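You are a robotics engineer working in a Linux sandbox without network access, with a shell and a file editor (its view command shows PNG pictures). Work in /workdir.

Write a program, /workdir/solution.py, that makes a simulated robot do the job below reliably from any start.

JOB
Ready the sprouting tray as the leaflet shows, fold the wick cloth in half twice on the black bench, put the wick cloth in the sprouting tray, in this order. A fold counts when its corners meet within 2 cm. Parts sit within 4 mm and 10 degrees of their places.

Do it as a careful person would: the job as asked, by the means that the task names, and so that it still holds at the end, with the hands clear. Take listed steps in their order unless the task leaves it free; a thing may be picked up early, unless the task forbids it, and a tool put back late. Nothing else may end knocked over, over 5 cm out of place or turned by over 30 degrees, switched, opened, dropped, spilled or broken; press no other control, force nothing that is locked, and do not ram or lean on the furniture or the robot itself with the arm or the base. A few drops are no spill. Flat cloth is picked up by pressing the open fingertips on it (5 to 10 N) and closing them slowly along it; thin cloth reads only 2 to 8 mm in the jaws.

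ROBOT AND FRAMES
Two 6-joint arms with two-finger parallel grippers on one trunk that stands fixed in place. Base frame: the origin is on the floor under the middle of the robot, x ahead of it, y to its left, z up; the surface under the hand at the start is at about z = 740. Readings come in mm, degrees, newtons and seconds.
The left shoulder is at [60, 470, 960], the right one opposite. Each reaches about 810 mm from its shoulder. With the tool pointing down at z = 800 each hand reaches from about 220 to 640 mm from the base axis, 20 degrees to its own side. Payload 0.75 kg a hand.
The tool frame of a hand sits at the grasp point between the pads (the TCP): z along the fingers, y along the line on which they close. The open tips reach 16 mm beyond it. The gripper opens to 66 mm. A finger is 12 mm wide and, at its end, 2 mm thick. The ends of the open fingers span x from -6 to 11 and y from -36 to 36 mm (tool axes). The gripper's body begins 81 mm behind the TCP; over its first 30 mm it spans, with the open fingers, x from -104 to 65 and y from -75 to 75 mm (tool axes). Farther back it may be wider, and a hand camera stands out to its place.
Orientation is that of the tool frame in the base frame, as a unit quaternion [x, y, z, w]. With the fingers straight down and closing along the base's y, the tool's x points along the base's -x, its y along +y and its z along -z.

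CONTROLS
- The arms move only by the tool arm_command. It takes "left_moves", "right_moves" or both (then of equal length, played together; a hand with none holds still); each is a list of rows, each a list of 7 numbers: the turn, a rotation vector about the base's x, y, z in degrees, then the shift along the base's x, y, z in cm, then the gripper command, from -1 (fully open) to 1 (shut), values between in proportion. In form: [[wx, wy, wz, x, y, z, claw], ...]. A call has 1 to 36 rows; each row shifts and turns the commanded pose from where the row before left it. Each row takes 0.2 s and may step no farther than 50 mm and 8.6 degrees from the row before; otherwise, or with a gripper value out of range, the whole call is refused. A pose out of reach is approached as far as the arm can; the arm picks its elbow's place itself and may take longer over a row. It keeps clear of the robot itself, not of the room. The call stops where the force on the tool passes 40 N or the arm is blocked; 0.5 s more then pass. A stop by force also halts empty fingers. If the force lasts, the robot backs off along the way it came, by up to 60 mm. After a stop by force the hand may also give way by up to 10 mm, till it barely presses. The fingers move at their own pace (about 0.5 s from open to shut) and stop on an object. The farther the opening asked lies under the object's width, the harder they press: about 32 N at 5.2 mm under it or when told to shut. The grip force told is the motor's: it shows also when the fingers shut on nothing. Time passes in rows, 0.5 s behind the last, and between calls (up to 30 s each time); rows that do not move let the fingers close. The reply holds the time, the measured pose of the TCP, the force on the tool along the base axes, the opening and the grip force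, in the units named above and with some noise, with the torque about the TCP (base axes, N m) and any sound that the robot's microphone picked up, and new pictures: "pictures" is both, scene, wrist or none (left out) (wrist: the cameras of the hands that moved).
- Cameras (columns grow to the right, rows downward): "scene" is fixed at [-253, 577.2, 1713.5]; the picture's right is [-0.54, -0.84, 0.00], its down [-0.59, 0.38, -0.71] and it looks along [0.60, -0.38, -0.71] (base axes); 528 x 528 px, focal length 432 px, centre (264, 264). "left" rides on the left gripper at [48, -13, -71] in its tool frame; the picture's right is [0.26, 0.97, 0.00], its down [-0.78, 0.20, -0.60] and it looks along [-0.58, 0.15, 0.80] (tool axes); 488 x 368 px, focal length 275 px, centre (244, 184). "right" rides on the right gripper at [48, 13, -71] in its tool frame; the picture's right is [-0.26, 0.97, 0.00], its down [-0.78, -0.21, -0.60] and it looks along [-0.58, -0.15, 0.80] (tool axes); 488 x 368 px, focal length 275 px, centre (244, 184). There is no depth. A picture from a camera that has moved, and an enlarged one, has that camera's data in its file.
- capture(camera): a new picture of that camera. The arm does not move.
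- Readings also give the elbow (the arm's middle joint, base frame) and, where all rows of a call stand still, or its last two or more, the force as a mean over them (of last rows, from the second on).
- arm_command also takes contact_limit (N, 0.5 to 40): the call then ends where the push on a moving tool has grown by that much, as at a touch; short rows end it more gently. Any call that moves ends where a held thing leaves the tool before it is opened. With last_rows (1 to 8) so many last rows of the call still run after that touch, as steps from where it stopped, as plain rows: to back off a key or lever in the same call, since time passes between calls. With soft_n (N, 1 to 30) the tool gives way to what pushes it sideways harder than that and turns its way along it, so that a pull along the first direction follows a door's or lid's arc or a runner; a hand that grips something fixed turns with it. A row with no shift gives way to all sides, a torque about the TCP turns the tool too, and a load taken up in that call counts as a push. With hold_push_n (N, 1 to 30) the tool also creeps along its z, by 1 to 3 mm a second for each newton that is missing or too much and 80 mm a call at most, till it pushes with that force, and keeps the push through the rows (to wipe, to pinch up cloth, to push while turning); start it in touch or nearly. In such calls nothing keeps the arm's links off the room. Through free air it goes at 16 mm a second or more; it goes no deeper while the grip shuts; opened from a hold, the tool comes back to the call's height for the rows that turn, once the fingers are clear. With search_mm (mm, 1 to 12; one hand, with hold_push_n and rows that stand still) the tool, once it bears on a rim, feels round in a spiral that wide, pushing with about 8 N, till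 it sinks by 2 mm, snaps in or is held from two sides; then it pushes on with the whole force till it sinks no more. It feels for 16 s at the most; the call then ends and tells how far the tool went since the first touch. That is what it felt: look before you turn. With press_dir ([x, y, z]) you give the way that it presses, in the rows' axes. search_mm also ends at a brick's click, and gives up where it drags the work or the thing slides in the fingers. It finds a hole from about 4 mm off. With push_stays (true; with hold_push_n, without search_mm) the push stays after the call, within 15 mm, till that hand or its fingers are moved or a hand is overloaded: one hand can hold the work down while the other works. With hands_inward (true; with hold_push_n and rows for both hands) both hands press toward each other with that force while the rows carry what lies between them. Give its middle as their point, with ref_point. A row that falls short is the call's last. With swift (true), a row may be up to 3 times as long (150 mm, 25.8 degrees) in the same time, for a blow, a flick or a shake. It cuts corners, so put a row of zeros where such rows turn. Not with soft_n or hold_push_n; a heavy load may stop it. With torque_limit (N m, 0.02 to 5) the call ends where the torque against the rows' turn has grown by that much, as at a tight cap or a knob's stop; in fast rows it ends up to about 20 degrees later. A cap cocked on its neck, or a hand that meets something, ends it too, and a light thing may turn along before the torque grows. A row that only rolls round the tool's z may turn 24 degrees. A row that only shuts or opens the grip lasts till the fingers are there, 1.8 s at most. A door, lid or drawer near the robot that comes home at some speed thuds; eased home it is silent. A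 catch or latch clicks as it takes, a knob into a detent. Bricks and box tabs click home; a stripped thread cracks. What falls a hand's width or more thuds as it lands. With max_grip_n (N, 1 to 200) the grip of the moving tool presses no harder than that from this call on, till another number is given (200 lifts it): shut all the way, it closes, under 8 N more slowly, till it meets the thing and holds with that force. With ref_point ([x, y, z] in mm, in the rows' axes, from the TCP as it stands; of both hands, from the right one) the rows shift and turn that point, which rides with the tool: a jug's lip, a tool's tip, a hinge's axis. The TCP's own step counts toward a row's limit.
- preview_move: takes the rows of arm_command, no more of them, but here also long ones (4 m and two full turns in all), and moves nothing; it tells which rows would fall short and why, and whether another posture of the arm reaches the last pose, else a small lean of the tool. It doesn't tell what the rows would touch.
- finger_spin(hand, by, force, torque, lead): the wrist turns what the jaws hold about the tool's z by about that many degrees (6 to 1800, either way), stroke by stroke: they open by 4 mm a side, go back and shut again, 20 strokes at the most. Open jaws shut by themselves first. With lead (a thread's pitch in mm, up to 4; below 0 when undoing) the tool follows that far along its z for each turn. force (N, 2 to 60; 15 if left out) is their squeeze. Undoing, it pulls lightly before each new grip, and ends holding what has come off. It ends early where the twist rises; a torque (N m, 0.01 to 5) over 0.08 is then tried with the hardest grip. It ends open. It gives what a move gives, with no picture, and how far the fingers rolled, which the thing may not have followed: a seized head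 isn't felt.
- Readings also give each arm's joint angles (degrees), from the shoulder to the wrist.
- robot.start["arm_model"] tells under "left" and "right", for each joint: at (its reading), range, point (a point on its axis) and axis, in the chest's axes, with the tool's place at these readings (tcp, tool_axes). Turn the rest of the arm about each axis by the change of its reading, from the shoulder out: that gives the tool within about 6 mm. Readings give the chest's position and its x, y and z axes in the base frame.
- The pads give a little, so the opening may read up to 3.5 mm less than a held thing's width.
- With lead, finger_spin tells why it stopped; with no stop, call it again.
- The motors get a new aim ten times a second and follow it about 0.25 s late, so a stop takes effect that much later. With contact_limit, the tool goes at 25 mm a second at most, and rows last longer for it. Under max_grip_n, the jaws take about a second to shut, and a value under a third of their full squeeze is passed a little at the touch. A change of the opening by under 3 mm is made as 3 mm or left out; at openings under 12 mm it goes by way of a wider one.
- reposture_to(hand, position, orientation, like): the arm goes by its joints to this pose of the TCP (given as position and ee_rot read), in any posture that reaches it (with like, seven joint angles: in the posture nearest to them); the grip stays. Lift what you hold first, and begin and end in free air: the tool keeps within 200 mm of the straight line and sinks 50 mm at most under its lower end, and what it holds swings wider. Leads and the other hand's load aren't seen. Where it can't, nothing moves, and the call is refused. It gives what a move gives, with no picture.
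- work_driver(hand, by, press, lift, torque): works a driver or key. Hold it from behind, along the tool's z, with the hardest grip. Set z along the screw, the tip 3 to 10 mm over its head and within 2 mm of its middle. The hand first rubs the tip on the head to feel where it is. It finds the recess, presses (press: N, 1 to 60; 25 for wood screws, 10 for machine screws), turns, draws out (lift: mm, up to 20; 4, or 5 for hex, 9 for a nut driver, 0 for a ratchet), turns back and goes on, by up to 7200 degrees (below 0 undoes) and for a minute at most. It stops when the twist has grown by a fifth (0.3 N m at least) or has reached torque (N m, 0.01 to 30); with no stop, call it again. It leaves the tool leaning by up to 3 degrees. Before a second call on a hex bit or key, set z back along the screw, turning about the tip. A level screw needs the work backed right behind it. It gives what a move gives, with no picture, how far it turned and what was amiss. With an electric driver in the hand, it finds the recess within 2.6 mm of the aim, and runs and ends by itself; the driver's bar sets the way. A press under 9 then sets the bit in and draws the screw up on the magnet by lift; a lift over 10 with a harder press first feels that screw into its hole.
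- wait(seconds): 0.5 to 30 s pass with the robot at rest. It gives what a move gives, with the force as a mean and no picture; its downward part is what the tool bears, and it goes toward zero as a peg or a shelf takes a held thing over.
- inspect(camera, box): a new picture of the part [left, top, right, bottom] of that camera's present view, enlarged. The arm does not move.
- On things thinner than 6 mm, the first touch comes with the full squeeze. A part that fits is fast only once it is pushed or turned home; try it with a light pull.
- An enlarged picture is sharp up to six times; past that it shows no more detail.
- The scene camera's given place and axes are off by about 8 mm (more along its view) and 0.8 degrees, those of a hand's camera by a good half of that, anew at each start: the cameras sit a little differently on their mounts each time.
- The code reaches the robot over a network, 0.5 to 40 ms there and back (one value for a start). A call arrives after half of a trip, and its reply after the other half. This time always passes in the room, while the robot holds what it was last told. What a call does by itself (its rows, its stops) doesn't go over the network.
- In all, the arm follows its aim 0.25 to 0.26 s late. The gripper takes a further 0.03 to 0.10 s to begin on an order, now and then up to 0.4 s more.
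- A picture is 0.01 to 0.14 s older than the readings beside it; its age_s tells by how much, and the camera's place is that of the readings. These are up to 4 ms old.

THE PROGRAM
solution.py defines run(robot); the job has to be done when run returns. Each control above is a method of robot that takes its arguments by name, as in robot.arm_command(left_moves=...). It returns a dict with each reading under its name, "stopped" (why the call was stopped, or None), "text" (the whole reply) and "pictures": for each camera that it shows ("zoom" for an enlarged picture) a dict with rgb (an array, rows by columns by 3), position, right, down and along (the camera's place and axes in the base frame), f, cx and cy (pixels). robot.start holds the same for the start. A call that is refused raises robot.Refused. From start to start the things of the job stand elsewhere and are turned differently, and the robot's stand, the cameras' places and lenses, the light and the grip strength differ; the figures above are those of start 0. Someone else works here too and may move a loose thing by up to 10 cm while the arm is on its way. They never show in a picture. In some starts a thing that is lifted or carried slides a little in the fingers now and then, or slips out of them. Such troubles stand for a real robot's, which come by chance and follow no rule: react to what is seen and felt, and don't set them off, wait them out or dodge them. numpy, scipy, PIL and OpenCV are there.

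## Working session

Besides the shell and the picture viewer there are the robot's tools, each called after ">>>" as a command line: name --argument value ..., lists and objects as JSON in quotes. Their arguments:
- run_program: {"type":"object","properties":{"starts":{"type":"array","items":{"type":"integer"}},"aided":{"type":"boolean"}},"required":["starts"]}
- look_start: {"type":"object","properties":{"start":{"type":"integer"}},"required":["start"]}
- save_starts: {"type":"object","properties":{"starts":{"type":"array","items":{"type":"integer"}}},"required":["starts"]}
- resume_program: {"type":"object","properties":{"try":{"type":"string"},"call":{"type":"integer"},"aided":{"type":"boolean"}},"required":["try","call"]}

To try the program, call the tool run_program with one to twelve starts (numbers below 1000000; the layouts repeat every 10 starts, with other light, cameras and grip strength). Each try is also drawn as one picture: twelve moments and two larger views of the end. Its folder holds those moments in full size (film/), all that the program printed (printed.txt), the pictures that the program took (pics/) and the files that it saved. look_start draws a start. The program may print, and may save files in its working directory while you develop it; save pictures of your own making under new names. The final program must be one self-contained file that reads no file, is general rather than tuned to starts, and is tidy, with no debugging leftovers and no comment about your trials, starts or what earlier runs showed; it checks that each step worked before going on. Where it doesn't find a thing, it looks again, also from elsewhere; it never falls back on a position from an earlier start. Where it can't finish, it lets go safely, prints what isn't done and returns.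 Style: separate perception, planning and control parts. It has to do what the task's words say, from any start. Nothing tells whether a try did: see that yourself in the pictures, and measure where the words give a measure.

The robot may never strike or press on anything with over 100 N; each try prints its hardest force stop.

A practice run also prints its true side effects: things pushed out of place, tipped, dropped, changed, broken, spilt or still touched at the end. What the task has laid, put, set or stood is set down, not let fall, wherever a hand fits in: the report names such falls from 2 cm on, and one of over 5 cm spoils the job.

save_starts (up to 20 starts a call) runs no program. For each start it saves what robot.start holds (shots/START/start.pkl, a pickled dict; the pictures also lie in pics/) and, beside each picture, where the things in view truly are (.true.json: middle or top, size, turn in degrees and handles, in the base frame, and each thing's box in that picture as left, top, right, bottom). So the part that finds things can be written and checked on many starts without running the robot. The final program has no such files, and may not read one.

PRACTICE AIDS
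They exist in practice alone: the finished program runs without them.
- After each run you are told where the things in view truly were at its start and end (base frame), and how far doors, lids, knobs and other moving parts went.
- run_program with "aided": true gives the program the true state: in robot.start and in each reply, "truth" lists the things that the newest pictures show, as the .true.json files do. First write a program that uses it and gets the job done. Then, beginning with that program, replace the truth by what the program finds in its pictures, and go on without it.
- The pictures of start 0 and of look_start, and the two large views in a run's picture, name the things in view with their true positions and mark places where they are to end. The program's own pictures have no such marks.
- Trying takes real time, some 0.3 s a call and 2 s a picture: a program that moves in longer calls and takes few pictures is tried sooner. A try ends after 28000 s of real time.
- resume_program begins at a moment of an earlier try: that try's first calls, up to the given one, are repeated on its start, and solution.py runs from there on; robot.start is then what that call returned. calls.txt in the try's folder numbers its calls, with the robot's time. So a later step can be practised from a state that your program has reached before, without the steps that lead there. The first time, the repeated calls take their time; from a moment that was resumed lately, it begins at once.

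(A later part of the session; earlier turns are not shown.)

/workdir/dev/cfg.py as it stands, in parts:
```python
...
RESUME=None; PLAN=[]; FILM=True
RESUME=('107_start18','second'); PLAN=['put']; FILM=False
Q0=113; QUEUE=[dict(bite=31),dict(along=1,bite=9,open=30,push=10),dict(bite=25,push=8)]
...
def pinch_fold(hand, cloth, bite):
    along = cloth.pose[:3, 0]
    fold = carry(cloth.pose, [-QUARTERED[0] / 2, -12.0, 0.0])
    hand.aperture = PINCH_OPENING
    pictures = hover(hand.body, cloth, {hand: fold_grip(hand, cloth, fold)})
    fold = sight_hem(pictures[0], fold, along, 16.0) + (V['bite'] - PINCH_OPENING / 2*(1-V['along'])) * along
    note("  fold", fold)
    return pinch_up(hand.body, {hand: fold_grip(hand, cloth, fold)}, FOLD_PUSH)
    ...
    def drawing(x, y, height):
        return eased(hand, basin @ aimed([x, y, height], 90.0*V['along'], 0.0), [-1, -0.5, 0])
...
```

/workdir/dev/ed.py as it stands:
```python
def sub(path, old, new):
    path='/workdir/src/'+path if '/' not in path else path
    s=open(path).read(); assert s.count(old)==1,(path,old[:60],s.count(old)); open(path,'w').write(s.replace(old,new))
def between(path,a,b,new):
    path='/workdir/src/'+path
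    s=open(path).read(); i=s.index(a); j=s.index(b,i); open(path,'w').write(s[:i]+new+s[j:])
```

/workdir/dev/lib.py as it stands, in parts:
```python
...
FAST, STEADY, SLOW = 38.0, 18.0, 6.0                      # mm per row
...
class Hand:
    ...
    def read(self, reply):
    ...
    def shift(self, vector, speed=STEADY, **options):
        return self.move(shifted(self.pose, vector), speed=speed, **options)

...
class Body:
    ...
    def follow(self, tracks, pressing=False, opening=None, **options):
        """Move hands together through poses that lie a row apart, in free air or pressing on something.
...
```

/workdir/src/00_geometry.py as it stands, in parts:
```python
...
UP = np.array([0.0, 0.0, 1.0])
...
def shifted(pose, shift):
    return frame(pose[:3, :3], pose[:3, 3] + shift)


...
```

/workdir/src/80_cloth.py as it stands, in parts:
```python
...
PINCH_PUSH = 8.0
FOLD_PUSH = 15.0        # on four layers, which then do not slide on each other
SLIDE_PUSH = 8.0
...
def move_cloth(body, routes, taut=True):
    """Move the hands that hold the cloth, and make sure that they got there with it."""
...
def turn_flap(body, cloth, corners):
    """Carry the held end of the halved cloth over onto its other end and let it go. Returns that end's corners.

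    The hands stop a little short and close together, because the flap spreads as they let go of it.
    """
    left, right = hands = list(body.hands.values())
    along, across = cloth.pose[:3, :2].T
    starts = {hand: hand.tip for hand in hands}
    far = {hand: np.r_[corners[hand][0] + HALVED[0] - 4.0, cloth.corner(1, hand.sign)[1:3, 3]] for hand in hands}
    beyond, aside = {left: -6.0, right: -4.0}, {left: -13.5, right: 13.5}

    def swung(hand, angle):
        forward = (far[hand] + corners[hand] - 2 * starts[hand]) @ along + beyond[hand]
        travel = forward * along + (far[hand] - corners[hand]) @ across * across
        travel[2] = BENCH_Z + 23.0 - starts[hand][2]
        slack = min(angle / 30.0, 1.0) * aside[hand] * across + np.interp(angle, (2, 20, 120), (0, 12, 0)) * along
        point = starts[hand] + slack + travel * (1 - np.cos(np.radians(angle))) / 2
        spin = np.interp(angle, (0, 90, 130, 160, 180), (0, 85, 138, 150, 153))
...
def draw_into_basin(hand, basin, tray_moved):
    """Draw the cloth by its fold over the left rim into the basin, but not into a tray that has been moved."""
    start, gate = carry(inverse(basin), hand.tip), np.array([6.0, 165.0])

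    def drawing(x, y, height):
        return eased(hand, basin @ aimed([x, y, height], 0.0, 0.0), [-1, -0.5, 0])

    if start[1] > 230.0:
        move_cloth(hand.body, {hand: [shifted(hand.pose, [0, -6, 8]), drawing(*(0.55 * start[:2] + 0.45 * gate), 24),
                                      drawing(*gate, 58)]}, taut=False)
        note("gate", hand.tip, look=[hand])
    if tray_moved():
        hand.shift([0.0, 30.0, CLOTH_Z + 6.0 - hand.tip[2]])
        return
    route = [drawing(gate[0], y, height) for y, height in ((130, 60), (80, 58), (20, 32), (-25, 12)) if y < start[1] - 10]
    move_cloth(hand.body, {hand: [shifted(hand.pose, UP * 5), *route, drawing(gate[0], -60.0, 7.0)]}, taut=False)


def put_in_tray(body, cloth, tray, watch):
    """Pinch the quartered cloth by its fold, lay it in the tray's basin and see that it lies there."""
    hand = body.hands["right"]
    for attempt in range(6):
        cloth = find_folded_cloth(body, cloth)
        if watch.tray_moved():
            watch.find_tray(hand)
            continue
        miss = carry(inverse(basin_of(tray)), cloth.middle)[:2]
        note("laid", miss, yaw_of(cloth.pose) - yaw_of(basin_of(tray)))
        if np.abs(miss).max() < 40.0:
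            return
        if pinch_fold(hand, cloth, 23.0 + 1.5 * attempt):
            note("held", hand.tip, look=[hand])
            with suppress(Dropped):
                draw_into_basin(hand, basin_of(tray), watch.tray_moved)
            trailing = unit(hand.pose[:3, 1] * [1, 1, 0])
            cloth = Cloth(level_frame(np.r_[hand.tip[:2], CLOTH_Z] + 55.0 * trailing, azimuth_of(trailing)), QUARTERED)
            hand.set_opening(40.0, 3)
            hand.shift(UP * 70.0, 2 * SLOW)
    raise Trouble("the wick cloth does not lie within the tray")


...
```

```bash
cd /workdir/dev && python3 - <<'E'
from ed import *
sub('80_cloth.py',"beyond, aside = {left: -6.0, right: -4.0}, {left: -13.5, right: 13.5}","beyond, aside = {left: -1.0, right: 0.0}, {left: -15.0, right: 12.0}")
sub('80_cloth.py',"FOLD_PUSH = 15.0        #","FOLD_PUSH = 13.0        #")
sub('80_cloth.py',"pinch_fold(hand, cloth, 23.0 + 1.5 * attempt)","pinch_fold(hand, cloth, 30.0 + attempt)")
sub('80_cloth.py',"""    if start[1] > 230.0:
        move_cloth(hand.body, {hand: [shifted(hand.pose, [0, -6, 8]), drawing(*(0.55 * start[:2] + 0.45 * gate), 24),
                                      drawing(*gate, 58)]}, taut=False)
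""","""    hand.body.follow({hand: [hand.pose] * 2})       # with the push off them, the fingers close fully
    hand.shift(UP * 8.0, SLOW)
    if start[1] > 230.0:
        move_cloth(hand.body, {hand: [drawing(*(0.55 * start[:2] + 0.45 * gate), 24), drawing(*gate, 58)]}, taut=False)
""")
s=open('cfg.py').read(); open('cfg.py','w').write(s[:s.index("RESUME=('107_start18','second')")])
E
cd .. && cat src/00_geometry.py src/10_model.py src/20_vision.py
```

```text
"""Ready the sprouting tray, fold the wick cloth twice and lay it in the tray.

Lengths are in mm, angles in degrees, poses are 4x4 matrices in the base frame.
The file has five parts: geometry, the robot's model, perception, control, and
the planning and steps of the job.
"""
from contextlib import suppress
from dataclasses import dataclass, field

import cv2
import numpy as np
from scipy.ndimage import gaussian_filter1d
from scipy.optimize import least_squares
from scipy.spatial.transform import Rotation
from scipy.stats import theilslopes


class Trouble(Exception):
    """A step could not be done."""


# ============================================================================
# Geometry
# ============================================================================

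BENCH_Z = 740.0
UP = np.array([0.0, 0.0, 1.0])


def unit(v):
    v = np.asarray(v, float)
    return v / np.maximum(np.linalg.norm(v, axis=-1, keepdims=True), 1e-12)


def wrap(angle):
    return (angle + 180.0) % 360.0 - 180.0


def heading(azimuth):
    return np.array([np.cos(np.radians(azimuth)), np.sin(np.radians(azimuth)), 0.0])


def azimuth_of(v):
    return float(np.degrees(np.arctan2(v[1], v[0])))


def angle_between(a, b):
    return float(np.degrees(np.arccos(np.clip(unit(a) @ unit(b), -1.0, 1.0))))


def rotation(vector):
    """Rotation matrix of a rotation vector given in degrees."""
    return cv2.Rodrigues(np.radians(np.asarray(vector, float)))[0]


def rotation_vector(matrix):
    return Rotation.from_matrix(matrix).as_rotvec(degrees=True)


def frame(axes=None, origin=(0.0, 0.0, 0.0)):
    pose = np.eye(4)
    if axes is not None:
        pose[:3, :3] = axes
    pose[:3, 3] = origin
    return pose


def level_frame(origin, yaw):
    return frame(rotation([0, 0, yaw]), origin)


def inverse(pose):
    return frame(pose[:3, :3].T, -pose[:3, :3].T @ pose[:3, 3])


def carry(pose, points):
    """Points given in a frame, expressed in that frame's parent."""
    return np.asarray(points, float) @ pose[:3, :3].T + pose[:3, 3]


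def shifted(pose, shift):
    return frame(pose[:3, :3], pose[:3, 3] + shift)


def nudged(pose, step):
    """The pose shifted by step[:3] and turned about its origin by step[3:]."""
    return frame(rotation(step[3:]) @ pose[:3, :3], pose[:3, 3] + step[:3])


def turned(pose, vector, pivot):
    turn = rotation(vector)
    return frame(turn, pivot - turn @ pivot) @ pose


def difference(pose, base):
    """The step that nudges base into pose."""
    return np.r_[pose[:3, 3] - base[:3, 3], rotation_vector(pose[:3, :3] @ base[:3, :3].T)]


def yaw_of(pose):
    return azimuth_of(pose[:3, 0])


def tool_pose(point, azimuth, tilt):
    """Fingers down, leaning by tilt toward the azimuth, and closing across it."""
    axes = rotation([0, 0, azimuth]) @ rotation([0, -tilt, 0]) @ np.diag([-1.0, 1.0, -1.0])
    return frame(axes, point)


# ============================================================================
# The robot's model: kinematics and the errors of its readings
# ============================================================================

FULL_OPENING = 66.0
FINGERTIP = np.array([3.0, 0.0, 15.5])      # middle of the fingers' end, tool frame
PAD = np.array([2.0, 0.0, 5.0])             # where the pads bear on a part


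class ArmModel:
    """Tells where a hand and its camera truly are, given what the motors read."""

    JOINTS = [0, 1, 3, 4, 5, 6]
    OFFSET_SPREAD = np.array([0.7, 2.0, 2.0, 2.5, 3.0, 2.5])
    BEND_SPREAD = np.array([1.0, 1.0])
    MOUNT_TURN_SPREAD = 0.3

    def __init__(self, start, side):
        data = start["arm_model"][side]
        chest = np.array(start["chest position"], float)
        self.home = np.array(data["at"], float)[self.JOINTS]
        self.limits = np.array(data["range"], float)[self.JOINTS]
        self.points = np.array(data["point"], float)[self.JOINTS] + chest
        self.axes = unit(np.array(data["axis"], float)[self.JOINTS])
        axes = Rotation.from_matrix(np.array(data["tool_axes"]).T).as_matrix()
        self.tool = frame(axes, data["tcp"] + chest)
        self.shoulder = self.points[1]
        self.hand_length = np.linalg.norm(self.tool[:3, 3] - self.points[4])
        upper = self.points[2] - self.shoulder
        self.upper_length = np.linalg.norm(upper)
        self.fore_length = np.linalg.norm(self.points[4] - self.points[2])
        self.least_rise = np.radians(90.0 - angle_between(upper, UP) - (self.limits[1, 1] - self.home[1]))
        self.errors = np.zeros(8)
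        self.rise = 0.0         # what a touch has shown the hand to be higher still, in the posture at hand
        self.mount = np.eye(4)

    def forward(self, joints, with_jacobian=False):
        pose, axes, points = np.eye(4), [], []
        for axis, point, angle in zip(self.axes, self.points, joints - self.home):
            axes.append(pose[:3, :3] @ axis)
            points.append(carry(pose, point))
            turn = rotation(axis * angle)
            pose = pose @ frame(turn, point - turn @ point)
        pose = pose @ self.tool
        if not with_jacobian:
            return pose
        linear = np.radians(np.cross(axes, pose[:3, 3] - points))
        return pose, np.vstack([linear.T, np.transpose(axes)])

    def solve(self, pose, joints):
        """The joint angles for a pose, in the posture nearest to the given one."""
        weights = np.array([1.0, 1.0, 1.0, 3.0, 3.0, 3.0])
        joints = np.array(joints, float)
        for _ in range(60):
            now, jacobian = self.forward(joints, True)
            miss = difference(pose, now) * weights
            if np.abs(miss).max() < 0.01:
                break
            jacobian = jacobian * weights[:, None]
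            step = np.linalg.solve(jacobian.T @ jacobian + 0.01 * np.eye(6), jacobian.T @ miss)
            joints += step * min(1.0, 12.0 / np.abs(step).max())
        return joints

    def refined(self, joints, pose):
        """Joint angles that agree best with their own rounded readings and with the tool's."""
        now, jacobian = self.forward(joints, True)
        weights = np.array([0.5, 0.5, 0.5, 0.7, 0.7, 0.7])
        jacobian = jacobian * weights[:, None]
        return joints + np.linalg.solve(jacobian.T @ jacobian + np.eye(6), jacobian.T @ (difference(pose, now) * weights))

    def joint_errors(self, joints, errors):
        """Fixed offsets, and the bend of shoulder and elbow under their weight."""
        upper = np.sin(np.radians(joints[1] + 11.0))
        fore = np.sin(np.radians(joints[1] + joints[2]))
        bend = np.zeros(6)
        bend[1] = errors[6] * (0.6 * upper + 0.4 * fore)
        bend[2] = errors[7] * fore
        return errors[:6] + bend

    def true_pose(self, joints, errors=None):
        errors = self.errors if errors is None else errors
        return shifted(self.forward(joints + self.joint_errors(joints, errors)), UP * self.rise)

    def reading_for(self, pose, joints):
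        """The joint readings at which the tool truly has this pose."""
        true = self.solve(shifted(pose, -UP * self.rise), joints + self.joint_errors(joints, self.errors))
        for _ in range(2):
            joints = true - self.joint_errors(joints, self.errors)
        return joints

    def winding(self, joints):
        """Roughly the tool's azimuth, counted on past half a turn."""
        return self.axes[0, 2] * (joints[0] - joints[5] - joints[3] * np.cos(np.radians(joints[4])))

    def spare_reach(self, pose):
        """How much farther the arm could stretch with the tool in this pose."""
        wrist = pose[:3, 3] - self.hand_length * pose[:3, 2] - self.shoulder
        out = np.hypot(*wrist[:2])
        rise = max(np.arctan2(wrist[2], out), self.least_rise)
        return self.fore_length - np.hypot(out - self.upper_length * np.cos(rise),
                                           wrist[2] - self.upper_length * np.sin(rise))

    def swivel(self, angle):
        """Take the whole arm to stand turned by this much more. Returns the change to what it has seen so far."""
        self.errors[0] += angle * self.axes[0, 2]
        return turned(np.eye(4), UP * angle, self.points[0])

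    def calibrate(self, sightings):
        """Fit the errors to sightings of one thing that stands still on the bench.

        Returns the thing's pose and the worst remaining misfit, in standard deviations, or None if it is too bad.
        """
        play = np.diag(np.array([0.8, 0.8, 0.8, 0.2, 0.2, 0.2]) ** 2)
        whiten = [np.linalg.cholesky(np.linalg.inv(s.covariance + play)).T for s in sightings]
        seen = [inverse(s.picture.camera) @ s.pose for s in sightings]
        last = sightings[-1].pose
        spread = np.r_[self.OFFSET_SPREAD, self.BEND_SPREAD, [self.MOUNT_TURN_SPREAD] * 3]

        def turned_mount(x):
            return frame(rotation(x[8:11]), FINGERTIP) @ frame(None, -FINGERTIP) @ self.mount

        def thing(x):
            return level_frame([last[0, 3] + x[11], last[1, 3] + x[12], BENCH_Z], yaw_of(last) + x[13])

        def misfit(x):
            mount, place = turned_mount(x), thing(x)
            parts = [w @ difference(self.true_pose(s.picture.joints, x[:8]) @ mount @ relative, place)
                     for s, relative, w in zip(sightings, seen, whiten)]
            return np.concatenate(parts + [x[:11] / spread])

        best = least_squares(misfit, np.r_[self.errors, np.zeros(6)], loss="soft_l1", f_scale=2.0)
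        if len(sightings) < 4 or np.abs(best.fun).max() > 7.0:
            return last, None
        self.errors, self.mount = best.x[:8], turned_mount(best.x)
        return thing(best.x), float(np.abs(best.fun).max())


# ============================================================================
# Perception: pictures, and fitting solids to their edges
# ============================================================================

def colour_features(rgb):
    """Two measures of tint that do not depend on the light's strength, and brightness."""
    r, g, b = np.moveaxis(np.log(np.asarray(rgb, np.float32) + 12.0), -1, 0)
    return np.stack([r - g, b - (r + g) / 2, (r + g + b) / 6], -1)


class Picture:
    """A picture, with the pose that its camera is believed to have."""

    def __init__(self, data, camera=None):
        self.rgb = np.ascontiguousarray(data["rgb"], dtype=np.uint8)
        self.colours = self.rgb.astype(np.float32)
        self.focal = float(data["f"])
        self.centre = np.array([data["cx"], data["cy"]], float)
        self.size = np.array(self.rgb.shape[1::-1])
        self.camera = stated_camera(data) if camera is None else camera
        self.tool = None
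        self.joints = None
        self.hidden = np.zeros(self.rgb.shape[:2], np.uint8)

    @property
    def eye(self):
        return self.camera[:3, 3]

    def project(self, points):
        local = (np.asarray(points, float) - self.eye) @ self.camera[:3, :3]
        return local[..., :2] / np.maximum(local[..., 2:], 1.0) * self.focal + self.centre

    def scale_at(self, point):
        """Pixels per mm."""
        return self.focal / np.linalg.norm(point - self.eye)

    def rays(self, pixels):
        flat = (np.asarray(pixels, float) - self.centre) / self.focal
        return unit(np.concatenate([flat, np.ones_like(flat[..., :1])], -1) @ self.camera[:3, :3].T)

    def on_level(self, pixels, z):
        """Where the pixels' rays meet a level plane; very far off if they do not."""
        rays = self.rays(pixels)
        return self.eye + rays * ((z - self.eye[2]) / np.minimum(rays[..., 2], -1e-3))[..., None]

    def lookup(self, image, pixels):
        column, row = np.moveaxis(np.clip(pixels, 0, self.size - 1).astype(int), -1, 0)
        return image[row, column]

    def shows(self, pixels, margin=2.0):
        inside = np.all((pixels > margin) & (pixels < self.size - margin), -1)
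        return inside & (self.lookup(self.hidden, pixels) == 0)

    def sample(self, pixels):
        """Colours at a two-dimensional array of pixels."""
        grid = (pixels - 0.5).astype(np.float32)
        return cv2.remap(self.colours, grid[..., 0], grid[..., 1], cv2.INTER_LINEAR,
                         borderMode=cv2.BORDER_REPLICATE)

    def hide_fingers(self, opening):
        for sign in (1, -1):
            corners = []
            for height, margin in ((-1.0, 1.2), (25.0, 1.8), (45.0, 4.0), (68.0, 9.0)):
                for x in (7.8 + 0.205 * height + margin, -1.9 - 0.365 * height - margin):
                    for y in (-0.8, 2.4 + 0.43 * height + margin):
                        corners.append([x, sign * (opening / 2 + y), FINGERTIP[2] - height])
            pixels = np.clip(self.project(carry(self.tool, corners)), -20000, 20000)
            cv2.fillConvexPoly(self.hidden, cv2.convexHull(pixels.astype(np.int32)), 1)


def stated_camera(data):
    axes = np.stack([data["right"], data["down"], data["along"]], 1)
    return frame(Rotation.from_matrix(axes).as_matrix(), data["position"])


def stated_tool(reply, side):
    return frame(Rotation.from_quat(reply[side + "_ee_rot"]).as_matrix(), reply[side + "_position"])


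COLOURS = {
    "red": (205, 55, 40), "purple": (120, 65, 150), "yellow": (230, 180, 40),
    "blue": (45, 90, 175), "green": (75, 130, 75), "white": (240, 240, 240),
    "clear": (150, 150, 150), "grey": (120, 120, 120), "black": (30, 30, 30), "metal": (np.nan, np.nan, np.nan),
}


@dataclass
class Solid:
    """A box between two corners, or the upright cylinder inside that box.

    Its edges are looked for only in pictures with at least the given scale, in
    pixels per mm. A solid of no colour only hides what is behind it.
    """
    low: np.ndarray
    high: np.ndarray
    colour: str
    round: bool = False
    scale: float = 0.0
    pose: np.ndarray = field(default_factory=lambda: np.eye(4))

    def placed(self, pose, traced=True):
        return Solid(self.low, self.high, self.colour, self.round, self.scale if traced else np.inf, pose @ self.pose)

    def hit(self, eye, rays):
        """Distance along each ray to the solid (inf for a miss), and the face that it meets."""
        start = carry(inverse(self.pose), eye)
        rays = rays @ self.pose[:3, :3] + 1e-12
        a, b = (self.low - start) / rays, (self.high - start) / rays
        near, far = np.minimum(a, b), np.maximum(a, b)
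        if self.round:
            offset = (start - (self.low + self.high) / 2)[:2]
            square = (rays[:, :2] ** 2).sum(1)
            middle = -(rays[:, :2] @ offset) / square
            spread = middle ** 2 - (offset @ offset - ((self.high[0] - self.low[0]) / 2) ** 2) / square
            half = np.where(spread > 0, np.sqrt(np.abs(spread)), -1.0)
            near[:, :2], far[:, :2] = (middle - half)[:, None], (middle + half)[:, None]
        enter = near.max(1)
        return np.where((enter < far.min(1)) & (enter > 0), enter, np.inf), near.argmax(1)

    def edges(self, eye):
        """Points on the edges and on the outline, each with the edge's direction."""
        middle, size = (self.low + self.high) / 2, self.high - self.low
        points, directions = [], []

        def add_line(start, direction, length):
            count = int(np.clip(length / 2.5, 2, 30))
            along = (np.arange(count) + 0.5) / count * length
            points.append(start + along[:, None] * direction)
            directions.append(np.tile(direction, (count, 1)))

        if self.round:
            radius = size[0] / 2
            angles = np.linspace(0, 2 * np.pi, int(16 + 1.5 * radius), endpoint=False)
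            spokes = np.stack([np.cos(angles), np.sin(angles), 0 * angles], 1)
            for z in ([self.high[2]] if size[2] < 1 else [self.low[2], self.high[2]]):
                points.append([middle[0], middle[1], z] + radius * spokes)
                directions.append(np.cross(UP, spokes))
            offset = carry(inverse(self.pose), eye) - middle
            if size[2] >= 1 and np.hypot(*offset[:2]) > radius:
                grazing = np.degrees(np.arccos(radius / np.hypot(*offset[:2])))
                for sign in (1, -1):
                    foot = middle - UP * size[2] / 2 + radius * heading(azimuth_of(offset) + sign * grazing)
                    add_line(foot, UP, size[2])
        else:
            for axis in np.flatnonzero(size > 5):
                for corner in ((0, 0), (0, 1), (1, 0), (1, 1)):
                    add_line(self.low + np.insert(corner, axis, 0) * size, np.eye(3)[axis], size[axis])
        return carry(self.pose, np.vstack(points)), np.vstack(directions) @ self.pose[:3, :3].T


def box(x, y, z, colour):
    low, high = np.array([x, y, z], float).T
    return Solid(low, high, colour)


def cylinder(radius, z, colour, at=(0.0, 0.0), scale=0.0):
    low = np.array([at[0] - radius, at[1] - radius, z[0]], float)
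    high = np.array([at[0] + radius, at[1] + radius, z[1]], float)
    return Solid(low, high, colour, True, scale)


def first_hits(solids, eye, rays):
    """For each ray the index of the nearest solid (-1 for none), its face and its distance."""
    hits = [solid.hit(eye, rays) for solid in solids]
    distances, faces = np.array([h[0] for h in hits]), np.array([h[1] for h in hits])
    nearest, each = distances.argmin(0), np.arange(len(rays))
    distance = distances[nearest, each]
    return np.where(np.isfinite(distance), nearest, -1), faces[nearest, each], distance


def image_normals(picture, points, directions):
    pixels = picture.project(points)
    along = unit(picture.project(points + 0.05 * directions) - pixels)
    return pixels, np.stack([-along[:, 1], along[:, 0]], 1)


def visible_edges(picture, solids):
    """Edge points that the picture should show, with their direction and change of colour."""
    traced = [(i, *s.edges(picture.eye)) for i, s in enumerate(solids)
              if s.colour and picture.scale_at(carry(s.pose, (s.low + s.high) / 2)) > s.scale]
    owner = np.concatenate([np.full(len(points), i) for i, points, _ in traced])
    points, directions = np.vstack([t[1] for t in traced]), np.vstack([t[2] for t in traced])
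    pixels, normals = image_normals(picture, points, directions)
    distance = np.linalg.norm(points - picture.eye, axis=1)
    step = normals * (0.3 * picture.focal / distance)[:, None]
    (a, face_a, far_a), (b, face_b, far_b) = (
        first_hits(solids, picture.eye, picture.rays(pixels + sign * step)) for sign in (-1, 1))
    names = np.array([s.colour or "" for s in solids] + ["grey"])
    crease = (a == b) & (face_a != face_b) & (names[a] == "grey")
    keep = picture.shows(pixels) & ((a == owner) | (b == owner)) & (names[a] != "") & (names[b] != "")
    keep &= crease | (names[a] != names[b]) | ((a < 0) != (b < 0))
    keep &= np.abs(np.minimum(far_a, far_b) - distance) < 4.0
    features = colour_features([COLOURS[name or "grey"] for name in names])
    features[-1, 2] = np.nan
    change = np.nan_to_num(features[b] - features[a])
    change[np.linalg.norm(change, axis=1) < 0.2] = 0.0
    return points[keep], directions[keep], unit(change[keep])


def find_edges(picture, pixels, normals, changes, reach):
    """Look along each normal for an edge of the expected kind: its offset, and whether there is one."""
    offsets = np.arange(-reach - 2.0, reach + 2.01, 0.5)
    profiles = picture.sample(pixels[:, None] + offsets[None, :, None] * normals[:, None])
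    strength = np.linalg.norm(gaussian_filter1d(profiles, 1.8, axis=1, order=1), axis=-1)
    slopes = unit(gaussian_filter1d(colour_features(profiles), 2.2, axis=1, order=1))
    agreement = np.where(changes.any(1)[:, None], (slopes * changes[:, None]).sum(-1), 1.0)
    peak = (strength >= np.roll(strength, 1, 1)) & (strength > np.roll(strength, -1, 1))
    score = np.sqrt(strength) * peak * (agreement > 0.3) * agreement * np.exp(-0.5 * (offsets / reach) ** 2)
    score[:, np.abs(offsets) > reach] = 0.0
    best, each = np.clip(score.argmax(1), 1, len(offsets) - 2), np.arange(len(pixels))
    before, top, after = (strength[each, best + k] for k in (-1, 0, 1))
    fine = np.clip(0.5 * (before - after) / np.minimum(before - 2 * top + after, -1e-6), -1, 1)
    offset = offsets[best] + 0.5 * fine
    found = (score[each, best] > 0) & (top > 1.5) & picture.shows(pixels + offset[:, None] * normals)
    return offset, found


@dataclass
class Sighting:
    """A thing's pose as fitted in one picture."""
    picture: Picture
    pose: np.ndarray
    covariance: np.ndarray
    matched: int
    share: float


def fit_pose(picture, edges_at, pose, spread, reaches, expected=None):
    """Move a pose till the edges that edges_at(pose) lists lie on those in the picture.

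    spread tells how far it may lie from the expected pose, as six deviations
    or as their covariance; reaches are the searches' lengths in pixels.
    """
    expected = pose if expected is None else expected
    prior = np.linalg.inv(spread if np.ndim(spread) == 2 else np.diag(np.square(spread, dtype=float)))
    information, close = prior, np.zeros(1, bool)
    for reach in reaches:
        points, directions, changes = edges_at(pose)
        if len(points) < 6:
            return Sighting(picture, pose, np.linalg.inv(prior), 0, 0.0)
        pixels, normals = image_normals(picture, points, directions)
        offset, found = find_edges(picture, pixels, normals, changes, reach)
        targets = pixels + offset[:, None] * normals
        local = carry(inverse(pose), points)

        def misses(trial):
            return ((picture.project(carry(trial, local)) - targets) * normals).sum(1)

        noise = max(0.8, reach / 3.0)
        for tolerance in (reach / 2.0, reach / 3.0, reach / 4.0):
            miss = misses(pose)
            jacobian = np.stack([(misses(nudged(pose, 0.01 * e)) - miss) / 0.01 for e in np.eye(6)], 1)
            weight = found / (1 + (miss / tolerance) ** 2) ** 2 / noise ** 2
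            information = jacobian.T @ (weight[:, None] * jacobian) + prior
            pull = jacobian.T @ (weight * miss) + prior @ difference(pose, expected)
            pose = nudged(pose, -np.linalg.solve(information, pull))
        close = found & (np.abs(misses(pose)) < max(1.0, reach / 2.5))
    return Sighting(picture, pose, np.linalg.inv(information), int(close.sum()), float(close.mean()))


def fit_solids(picture, solids, pose, spread, reaches, others=(), expected=None):
    """Fit a thing made of solids, with reaches in mm; others are placed solids that may hide it."""
    reaches = np.maximum(2.0, np.multiply(reaches, picture.scale_at(pose[:3, 3])))
    others = [solid.placed(np.eye(4), traced=False) for solid in others]

    def edges_at(trial):
        return visible_edges(picture, [solid.placed(trial) for solid in solids] + others)

    return fit_pose(picture, edges_at, pose, spread, reaches, expected)


def sweep(picture, solids, poses, shifts, step, others=()):
    """Each pose, moved by the shift with which its edges agree best with the picture; the best of them first."""
    blur = max(1.2, 0.65 * step * picture.scale_at(poses[0][:3, 3]))
    smooth = cv2.GaussianBlur(colour_features(picture.rgb), (0, 0), blur)
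    down, across = (slope * blur for slope in np.gradient(smooth, axis=(0, 1)))
    others = [solid.placed(np.eye(4), traced=False) for solid in others]
    trials = []
    for pose in poses:
        edges = visible_edges(picture, [solid.placed(pose) for solid in solids] + others)
        points, directions, changes = (data[::1 + len(data) // 150] for data in edges)
        _, normals = image_normals(picture, points, directions)
        pixels = picture.project(points + shifts[:, None])
        slopes = picture.lookup(across, pixels) * normals[:, :1] + picture.lookup(down, pixels) * normals[:, 1:]
        scores = np.where(changes.any(1), np.tanh((slopes * changes).sum(-1) / 0.07),
                          0.6 * np.tanh(np.abs(slopes[..., 2]) / 0.05))
        scores = (scores * picture.shows(pixels)).sum(1) * len(edges[0]) / max(len(points), 1)
        trials.append((scores.max(), shifted(pose, shifts[scores.argmax()])))
    return [pose for _, pose in sorted(trials, key=lambda trial: -trial[0])]


def grid(first, second, step):
    """Shifts a step apart that fill the parallelogram spanned by two vectors, either way."""
    a, b = (np.linspace(-1, 1, 2 * int(np.linalg.norm(v) / step) + 1)[:, None] * v for v in (first, second))
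    return (a[:, None] + b).reshape(-1, 3)


def finger_edges(opening):
    """The fingertips' outline in the tool frame: points, and directions with the finger on one hand."""
    points, directions = [], []
    for sign in (1, -1):
        front, back = np.array([7.8, opening / 2, FINGERTIP[2]]), np.array([-1.9, opening / 2, FINGERTIP[2]])
        for start, line, first, last, count in (
                (front + [0, 2.4, 0], np.array([8.2, 17.15, -40.0]), 0.05, 0.7, 12),
                (front, back - front, 0.15, 0.85, 6),
                (back, np.array([-14.6, 4.1, -40.0]), 0.05, 1.0, 14)):
            points.append((start + np.linspace(first, last, count)[:, None] * line) * [1, sign, 1])
            way = -1.0 if count == 12 else 1.0
            directions.append(np.tile(unit(line) * [1, sign, 1] * way * sign, (count, 1)))
    return np.vstack(points), np.vstack(directions)


def find_camera_mount(data, tool, opening):
    """The hand camera's true pose in the tool frame, from the fingertips in its picture."""
    picture = Picture(data, inverse(tool) @ stated_camera(data))
    points, directions = finger_edges(opening)
    _, normals = image_normals(picture, points, directions)
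    shifts = np.mgrid[-14:14.1:1.0, -14:14.1:1.0, -15:15.1:2.5].reshape(3, -1).T @ picture.camera[:3, :3].T
    pixels = picture.project(points + shifts[:, None])
    light = cv2.GaussianBlur(colour_features(picture.rgb)[..., 2], (0, 0), 0.7)
    contrast = picture.lookup(light, pixels + 4 * normals) - picture.lookup(light, pixels - 4 * normals)
    guess = frame(None, shifts[np.clip(contrast, -0.25, 0.3).sum(1).argmax()])
    lighter = np.tile(UP, (len(points), 1))
    fit = fit_pose(picture, lambda pose: (carry(pose, points), directions @ pose[:3, :3].T, lighter),
                   guess, [15, 15, 15, 0.5, 0.5, 0.5], (8, 5, 3, 2, 2), np.eye(4))
    return inverse(fit.pose) @ picture.camera, fit.share
```

```bash
cd /workdir && cat src/30_things.py src/40_cloth.py src/60_plan.py
```

```text
# ============================================================================
# Perception: the things of the job
# ============================================================================

SOCKET_TOP = 26.0       # height of the tray's and the rack's top over the bench
SEAT = 6.0              # height of a seated part's foot over the bench


@dataclass
class Kind:
    """A kind of part. Its frame has the origin at its foot and z along it."""
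    name: str
    colour: str
    solids: list
    width: float        # across the place where it is held
    grip_height: float  # where the pads bear on it
    mark_height: float  # of the middle of its coloured portion
    stem: float         # radius of the portion that enters the socket
    height: float


def dial(name, colour):
    solids = [cylinder(4.0, (0, 20), "metal"), cylinder(7.0, (20, 34), "metal"),
              cylinder(15.0, (33.8, 46.2), colour), cylinder(12.8, (46.7, 46.8), "white")]
    return Kind(name, colour, solids, 30.0, 40.0, 41.0, 4.0, 46.0)


FEEDER = Kind("drip feeder", "blue",
              [cylinder(10.0, (0, 20), "blue"), cylinder(14.0, (20, 31), "blue"),
               cylinder(16.0, (34, 86), "clear", scale=np.inf),
               *(cylinder(16.1, (z - 0.55, z + 0.55), "blue", scale=2.2) for z in (48, 60, 72))],
              32.0, 54.0, 25.0, 10.0, 86.0)
THERMOMETER = dial("dial thermometer", "red")
METER = dial("moisture meter", "purple")
STAKE = Kind("name stake", "yellow",
             [cylinder(4.0, (0, 20), "yellow"), cylinder(7.0, (20, 34), "yellow"),
              box((-1.5, 1.5), (-15, 15), (34.5, 56), "yellow")],
             30.0, 44.0, 40.0, 4.0, 56.0)


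@dataclass
class Socket:
    kind: Kind
    at: tuple
    filled: bool

    @property
    def seat(self):
        return frame(None, [*self.at, SEAT])


class Holder:
    """The tray or the rack. Its frame lies on the bench under the middle socket."""

    def __init__(self, name, body, sockets, ringed):
        self.name, self.body, self.sockets, self.ringed = name, body, sockets, ringed
        self.pose = None

    def solids(self):
        solids = list(self.body)
        for socket in self.sockets:
            kind, top = socket.kind, SOCKET_TOP
            if self.ringed:
                solids.append(cylinder(kind.stem + 7.4, (top, top + 0.1), kind.colour, socket.at))
            if socket.filled:
                solids += [solid.placed(socket.seat) for solid in kind.solids[1:]]
            elif self.marks():
                solids.append(cylinder(kind.stem + 2.0, (top, top + 0.2), "green" if self.ringed else None, socket.at))
            else:
                solids.append(cylinder(kind.stem + 0.3, (top, top + 0.2), "black", socket.at))
        return solids

    def placed_solids(self):
        return [solid.placed(self.pose) for solid in self.solids()]

    def marks(self):
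        """The coloured spots by which it is known: their colours and places."""
        return [(s.kind.colour, np.array([*s.at, SEAT + s.kind.mark_height if s.filled else SOCKET_TOP]))
                for s in self.sockets if s.filled or self.ringed]


def empty_tray():
    body = [box((-21.5, 21.5), (-110, 110), (0, SOCKET_TOP), "green"),
            box((-241, -21.5), (-109.5, 109.5), (0, SOCKET_TOP - 0.7), "green")]
    kinds = (FEEDER, THERMOMETER, STAKE, METER, FEEDER)
    sockets = [Socket(kind, (0.0, 46.0 * (2 - i)), False) for i, kind in enumerate(kinds)]
    return Holder("sprouting tray", body, sockets, True)


def full_rack():
    body = [box((-120, 120), (-24, 24), (1, SOCKET_TOP), "grey")]
    kinds = (THERMOMETER, METER, STAKE, FEEDER, FEEDER)
    sockets = [Socket(kind, (48.0 * (i - 2), 0.0), True) for i, kind in enumerate(kinds)]
    return Holder("socket block", body, sockets, False)


HUES = {"red": (2, 16, 0.42), "yellow": (48, 13, 0.5), "green": (122, 38, 0.18),
        "blue": (222, 22, 0.3), "purple": (283, 34, 0.22)}


def colour_mask(picture, colour):
    smooth = cv2.GaussianBlur(picture.colours, (0, 0), 0.7)
    hue, saturation, value = np.moveaxis(cv2.cvtColor(smooth, cv2.COLOR_RGB2HSV), -1, 0)
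    middle, width, least = HUES[colour]
    return (np.abs(wrap(hue - middle)) < width) & (saturation > least) & (value > 45) & (picture.hidden == 0)


def colour_spots(picture, colour, z, sizes=(8.0, 60.0)):
    """Where spots of a colour and of about a part's size would lie at this height."""
    mask = cv2.morphologyEx(colour_mask(picture, colour).astype(np.uint8), cv2.MORPH_CLOSE, np.ones((3, 3)))
    _, _, stats, _ = cv2.connectedComponentsWithStats(mask)
    stats = stats[1:][stats[1:, cv2.CC_STAT_AREA] >= 8]
    places = picture.on_level(stats[:, :2] + stats[:, 2:4] / 2, z)
    size = stats[:, 2:4].max(1) * np.linalg.norm(places - picture.eye, axis=1) / picture.focal
    return places[(size > sizes[0]) & (size < sizes[1]) & (np.linalg.norm(places[:, :2], axis=1) < 1200)]


def covered_area(picture, mask, middle, span):
    """How much of a level square round a point is covered by the solid portions of a mask."""
    solid = cv2.morphologyEx(mask.astype(np.uint8), cv2.MORPH_OPEN, np.ones((3, 3)))
    return 16.0 * picture.lookup(solid, picture.project(middle + grid(span * heading(0), span * heading(90), 4.0))).sum()


def guess_poses(picture, holder):
    """Poses that put the holder's coloured marks on spots in the picture, the best first."""
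    marks = holder.marks()
    local = np.array([place for _, place in marks])
    spots = [colour_spots(picture, colour, BENCH_Z + place[2]) for colour, place in marks]
    guesses = []
    for i in range(len(marks)):
        for j in range(i):
            span = np.linalg.norm((local[i] - local[j])[:2])
            for a in spots[i]:
                for b in spots[j]:
                    stretch = np.linalg.norm((a - b)[:2]) / span
                    if not 0.7 < stretch < 1.35:
                        continue
                    axes = rotation([0, 0, azimuth_of(a - b) - azimuth_of(local[i] - local[j])])
                    middle = (local[i] + local[j]) / 2
                    places = (a + b) / 2 + (local - middle) @ axes.T * stretch
                    gaps = np.array([np.linalg.norm((s - p)[:, :2], axis=1).min(initial=99.0)
                                     for s, p in zip(spots, places)])
                    if (gaps < 14).sum() >= min(3, len(marks)):
                        origin = np.r_[(places.mean(0) - axes @ local.mean(0))[:2], BENCH_Z]
                        guesses.append((np.minimum(gaps, 20).sum() + 10 * abs(stretch - 1), frame(axes, origin)))
    distinct = []
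    for _, pose in sorted(guesses, key=lambda guess: guess[0]):
        if all(np.abs(difference(pose, other)).max() > 6 for other in distinct):
            distinct.append(pose)
    return distinct[:3]


def sight_holder(picture, holder, calibrated=True, others=(), anywhere=False):
    """Find the tray or the rack in a picture: where it was last, else by its colours, else anywhere round there."""
    spread = [12, 12, 3, 0.6, 0.6, 5] if calibrated else [25, 25, 15, 4, 4, 6]
    solids = holder.solids()

    def refine(pose):
        level = level_frame([*pose[:2, 3], BENCH_Z], yaw_of(pose))
        return fit_solids(picture, solids, pose, spread, (7, 6, 4, 3, 2, 1.3, 0.9), others, level)

    def swept(pose, span=26.0, turn=9.0, step=2.0):
        poses = [pose @ level_frame([0, 0, 0], yaw) for yaw in np.arange(-turn, turn + 0.1, 0.75 * step)]
        return sweep(picture, solids, poses, grid(span * heading(0), span * heading(90), step), step, others)[0]

    sightings = []
    if holder.pose is not None:
        sightings.append(refine(holder.pose))
        if sightings[0].share > 0.7 and sightings[0].matched > 25:
            return sightings[0]
    for pose in [holder.pose] * len(sightings) + guess_poses(picture, holder):
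        sightings.append(refine(swept(pose)))
        if sightings[-1].share > 0.75 and sightings[-1].matched > 60:
            break
    else:
        if anywhere and holder.pose is not None:
            sightings.append(refine(swept(swept(holder.pose, 120.0, 30.0, 4.0))))
    return max((s for s in sightings if s.share > 0.55 and s.matched > 40), key=lambda s: s.matched, default=None)


def sight_held(picture, kind, pose):
    """Fit a part that is pinched in the fingers, where it may have slid or swung."""
    (across, closing, along), pinch = picture.tool[:3, :3].T, carry(picture.tool, PAD)
    ways = np.array([np.r_[np.radians(np.cross(turn, pose[:3, 3] - pinch)), turn]
                     for turn in (2.0 * across, 3.0 * closing, 2.0 * along)]
                    + [np.r_[slide, 0, 0, 0] for slide in (2.0 * across, 0.8 * closing, 2.0 * along)])
    spread, reaches = ways.T @ ways, (2.0, 1.5, 1.0, 0.8, 0.6)
    best = fit_solids(picture, kind.solids, pose, spread, reaches)
    slid = [shifted(pose, closing * shift) for shift in (-1.5, 0.0, 1.5)]
    swung = [turned(pose, closing * angle, pinch) for angle in np.arange(-36, 37, 3)]
    for poses, far in ((slid, 0.33), (swung, 1.0)):
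        if best.share < 0.8:
            starts = sweep(picture, kind.solids, poses, grid(far * 10 * across, far * 16 * along, 1.0), 1.0)[:5]
            fits = [fit_solids(picture, kind.solids, start, spread, reaches) for start in starts]
            best = max([best] + fits, key=lambda fit: fit.share)
    return best if best.share > 0.55 else None


def sight_seated(picture, kind, seat, others):
    """Fit a part that should stand in a socket."""
    sighting = fit_solids(picture, kind.solids[1:], seat, [0.7, 0.7, 4.0, 1.0, 1.0, 6.0], (3, 2, 1.2, 0.8), others)
    return sighting if sighting.share > 0.55 else None


# ============================================================================
# Perception: the cloth and the bench's edge
# ============================================================================

CLOTH_Z = BENCH_Z + 1.5
OPEN, HALVED, QUARTERED = (304.0, 304.0), (300.0, 146.0), (146.0, 146.0)


@dataclass
class Cloth:
    """The cloth's outline: a rectangle about the origin of a level frame."""
    pose: np.ndarray
    size: tuple

    @property
    def middle(self):
        return self.pose[:3, 3]

    def corner(self, along, across):
        """The frame of a corner, given by two signs; its x axis points into the cloth."""
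        place = [along * self.size[0] / 2, across * self.size[1] / 2, 0.0]
        return self.pose @ level_frame(place, azimuth_of([-along, -across]))

    def outline(self):
        """Points on the outline, and the direction into the cloth at each."""
        points, inward = [], []
        for axis in (0, 1):
            out, along = np.eye(3)[axis], np.eye(3)[1 - axis]
            count = int(self.size[1 - axis] / 18)
            steps = np.linspace(-1, 1, count)[:, None] * (self.size[1 - axis] / 2 - 12) * along
            for sign in (1, -1):
                points.append(steps + sign * out * self.size[axis] / 2)
                inward.append(np.tile(-sign * out, (count, 1)))
        return np.vstack(points), np.vstack(inward)


def match_outline(pictures, outline, pose, span, turn, gap):
    """Shift and turn an outline till it is bright inside and dark outside, a gap from it.

    Returns its pose, and for each of its points in how many pictures it was in view and was so.
    """
    points, inward = outline
    step = gap * 0.7
    shifts = grid(span * heading(0), span * heading(90), step)
    count = int(np.ceil(np.radians(turn) * np.abs(points).max() / step))
    lights = [cv2.GaussianBlur(colour_features(picture.rgb)[..., 2], (0, 0), 1.0) for picture in pictures]
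    trials = []
    for yaw in np.linspace(-turn, turn, 2 * count + 1):
        trial = pose @ level_frame([0, 0, 0], yaw)
        inner, outer = (carry(trial, points + sign * gap * inward) + shifts[:, None] for sign in (1, -1))
        score = seen = matched = 0
        for picture, light in zip(pictures, lights):
            a, b = picture.project(inner), picture.project(outer)
            shown = picture.shows(a) & picture.shows(b)
            contrast = picture.lookup(light, a) - picture.lookup(light, b) - 0.09
            score = score + (np.clip(contrast, -0.09, 0.12) * shown).sum(1)
            seen, matched = seen + shown, matched + (shown & (contrast > 0))
        best = score.argmax()
        trials.append((score[best], shifted(trial, shifts[best]), seen[best], matched[best]))
    return max(trials, key=lambda trial: trial[0])[1:]


def sight_cloth(pictures, cloth, span, turn):
    """The cloth near where it is believed to be, and the share of its outline that lies as it should."""
    outline = cloth.outline()
    pose, _, _ = match_outline(pictures, outline, cloth.pose, span, turn, 13.0)
    pose, _, _ = match_outline(pictures, outline, pose, 14.0, 5.0, 4.0)
    _, seen, matched = match_outline(pictures, outline, pose, 0.0, 0.0, 12.0)
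    sides = sum(matched[outline[1] @ heading(azimuth) > 0.9].sum() >= 2 for azimuth in (0, 90, 180, 270))
    return Cloth(pose, cloth.size), float(matched.sum() / seen.sum()) if sides >= 3 else 0.0


def outline_share(pictures, cloth):
    """The share of the cloth's outline that the pictures show where it is believed to be."""
    _, seen, matched = match_outline(list(pictures), cloth.outline(), cloth.pose, 0.0, 0.0, 12.0)
    return float(matched.sum() / max(seen.sum(), 1))


def trace_hem(picture, start, along, inward, reach):
    """The line of the cloth's edge over 32 mm from a point near it: a point on it and its direction, or None."""
    steps, offsets = np.arange(4.0, 37.0, 2.0), np.arange(-reach, reach, 0.25)
    pixels = picture.project(start + steps[:, None, None] * along + offsets[:, None] * inward)
    light = picture.sample(pixels).mean(-1)
    slopes = gaussian_filter1d(light, 3.0, axis=1, order=1) * picture.shows(pixels)
    best = slopes.argmax(1)
    clear = (slopes.max(1) > 0.008 * light.max(1)) & (best > 0) & (best < len(offsets) - 1)
    if clear.sum() < 6:
        return None
    slope, offset = theilslopes(offsets[best][clear], steps[clear], method="joint")[:2]
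    if np.sum(clear & (np.abs(offsets[best] - offset - slope * steps) < 1.5)) < 6:
        return None
    return start + offset * inward, along + slope * inward


def sight_corner(picture, corner, span):
    """Where a corner of the cloth is, given its believed frame; None if it is not seen."""
    legs, steps = np.array([heading(45), heading(-45)]), np.arange(4.0, 44.0, 2.0)
    outline = ((legs[:, None] * steps[:, None]).reshape(-1, 3), np.repeat(legs[::-1], len(steps), 0))
    pose, _, _ = match_outline([picture], outline, corner, span, 14.0, 2.5)
    legs = legs @ pose[:3, :3].T
    hems = [trace_hem(picture, pose[:3, 3], along, inward, 8.0) for along, inward in (legs, legs[::-1])]
    if hems[0] is None or hems[1] is None:
        return None
    (first, one_way), (second, other_way) = hems
    return first + one_way * np.cross(second - first, other_way)[2] / np.cross(one_way, other_way)[2]


def sight_hem(picture, point, inward, span):
    """Where the cloth's edge passes the point, else the point itself."""
    along = np.cross(UP, inward)
    hem = trace_hem(picture, point - 20.0 * along, along, inward, span)
    return point if hem is None else hem[0] + 20.0 * hem[1]


def by_far_end(picture, cloth):
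    """The cloth, placed along its length by its far end; the near one looks short where it droops."""
    along = cloth.pose[:3, 0]
    ends = carry(cloth.pose, [[cloth.size[0] / 2, across, 0.0] for across in (42.0, 48.0, 54.0)])
    shift = np.median([(sight_hem(picture, end, -along, 22.0) - end) @ along for end in ends])
    note("  far end", shift)
    return Cloth(shifted(cloth.pose, shift * along), cloth.size)


def sight_bench_edge(picture, point, span, length):
    """The x at which the bench's top ends toward the robot, within a span of the point; None if it is not seen."""
    offsets = np.arange(span, -span, -0.5)
    lines = np.linspace(-length / 2, length / 2, 15)[:, None, None] * heading(90) + offsets[:, None] * heading(0)
    pixels = picture.project(np.r_[point[:2], BENCH_Z] + lines)
    shown = cv2.erode(picture.shows(pixels).astype(np.uint8), np.ones((1, 13))) > 0
    slopes = gaussian_filter1d(colour_features(picture.sample(pixels)), 2.0, axis=1, order=1)
    strength = np.linalg.norm((slopes * shown[..., None]).sum(0), axis=-1) / np.maximum(shown.sum(0), 6)
    peaks = (strength > max(0.012, 0.3 * strength.max())) & (strength > np.roll(strength, -1))
    return float(point[0] + offsets[peaks.argmax()]) if peaks.any() else None


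# ============================================================================
# Planning: poses for looking, gripping and travelling
# ============================================================================

TRAVEL_Z = 930.0        # the fingertips clear everything but the leaflet at this height


class OutOfReach(Trouble):
    """A thing stands where the hand cannot get at it."""


def bearing(hand, point):
    return azimuth_of(np.asarray(point) - hand.model.shoulder)


def aimed(point, azimuth, tilt, offset=FINGERTIP):
    """The tool pose that puts a point of the tool frame on a point of the room."""
    return tool_pose(point, azimuth, tilt) @ frame(None, -np.asarray(offset, float))


def easy_tilt(hand, places, least, most, offset=FINGERTIP):
    """The least tilt with which the hand reaches each (point, azimuth) with a well bent elbow."""
    for tilt in np.arange(least, most + 0.1):
        spare = min(hand.model.spare_reach(aimed(point, azimuth, tilt, offset)) for point, azimuth in places)
        if spare > 60.0:
            break
    if spare < 5.0:
        raise OutOfReach(f"the {hand.side} hand cannot reach {np.round(places[0][0])}")
    return tilt


def view_pose(hand, point, azimuth, tilt, offset):
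    """A pose from which the camera sees the point at the given place of the tool frame."""
    for _ in range(12):
        pose = aimed(point, azimuth, tilt, offset)
        if hand.model.spare_reach(pose) > 10.0:
            break
        tilt, offset = min(tilt + 3.0, 40.0), np.add(offset, [-4.0, 0.0, 4.0])
    return pose


def within_reach(hand, pose):
    """The pose, drawn toward the shoulder as far as is needed."""
    missing = 8.0 - hand.model.spare_reach(pose)
    return shifted(pose, -heading(bearing(hand, pose[:3, 3])) * 1.1 * max(missing, 0.0))


def leaned(pose, vector):
    return turned(pose, vector, carry(pose, FINGERTIP))


def eased(hand, pose, toward, spare=15.0):
    """The pose, with the wrist swung about the fingertips toward a direction as far as is needed to reach it."""
    for angle in range(60):
        trial = leaned(pose, np.cross(UP, unit(toward)) * angle)
        if hand.model.spare_reach(trial) > spare:
            break
    return trial


def raised(hand, pose, z):
    """The pose with the fingertips at least that high."""
    return within_reach(hand, shifted(pose, UP * max(0.0, z - carry(pose, FINGERTIP)[2])))


def backed(pose, distance):
    return pose @ frame(None, [0.0, 0.0, -distance])


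def twist(pose, about):
    """The azimuth of the pose once it is set upright, within half a turn of a given one."""
    x, _, z = pose[:3, :3].T
    return about + wrap(azimuth_of(z * x[2] / (z[2] - 1.0) - x) - about)


def over(hand, pose, z=TRAVEL_Z):
    """A route to the pose that crosses the bench at that height, and turns the wrist the way that it can go."""
    start, end = raised(hand, hand.pose, z), raised(hand, pose, z)
    middle = nudged(start, difference(end, start) / 2)
    first, last = twist(start, hand.model.winding(hand.joints)), twist(end, bearing(hand, end[:3, 3]))
    if abs(last - first) > 120.0:
        middle = within_reach(hand, tool_pose(middle[:3, 3], (first + last) / 2, 0.0))
    return [start, middle, end, pose]


def rest_pose(hand):
    return tool_pose(hand.model.shoulder + [330.0, -70.0 * hand.sign, 40.0], -10.0 * hand.sign, 0.0)
```

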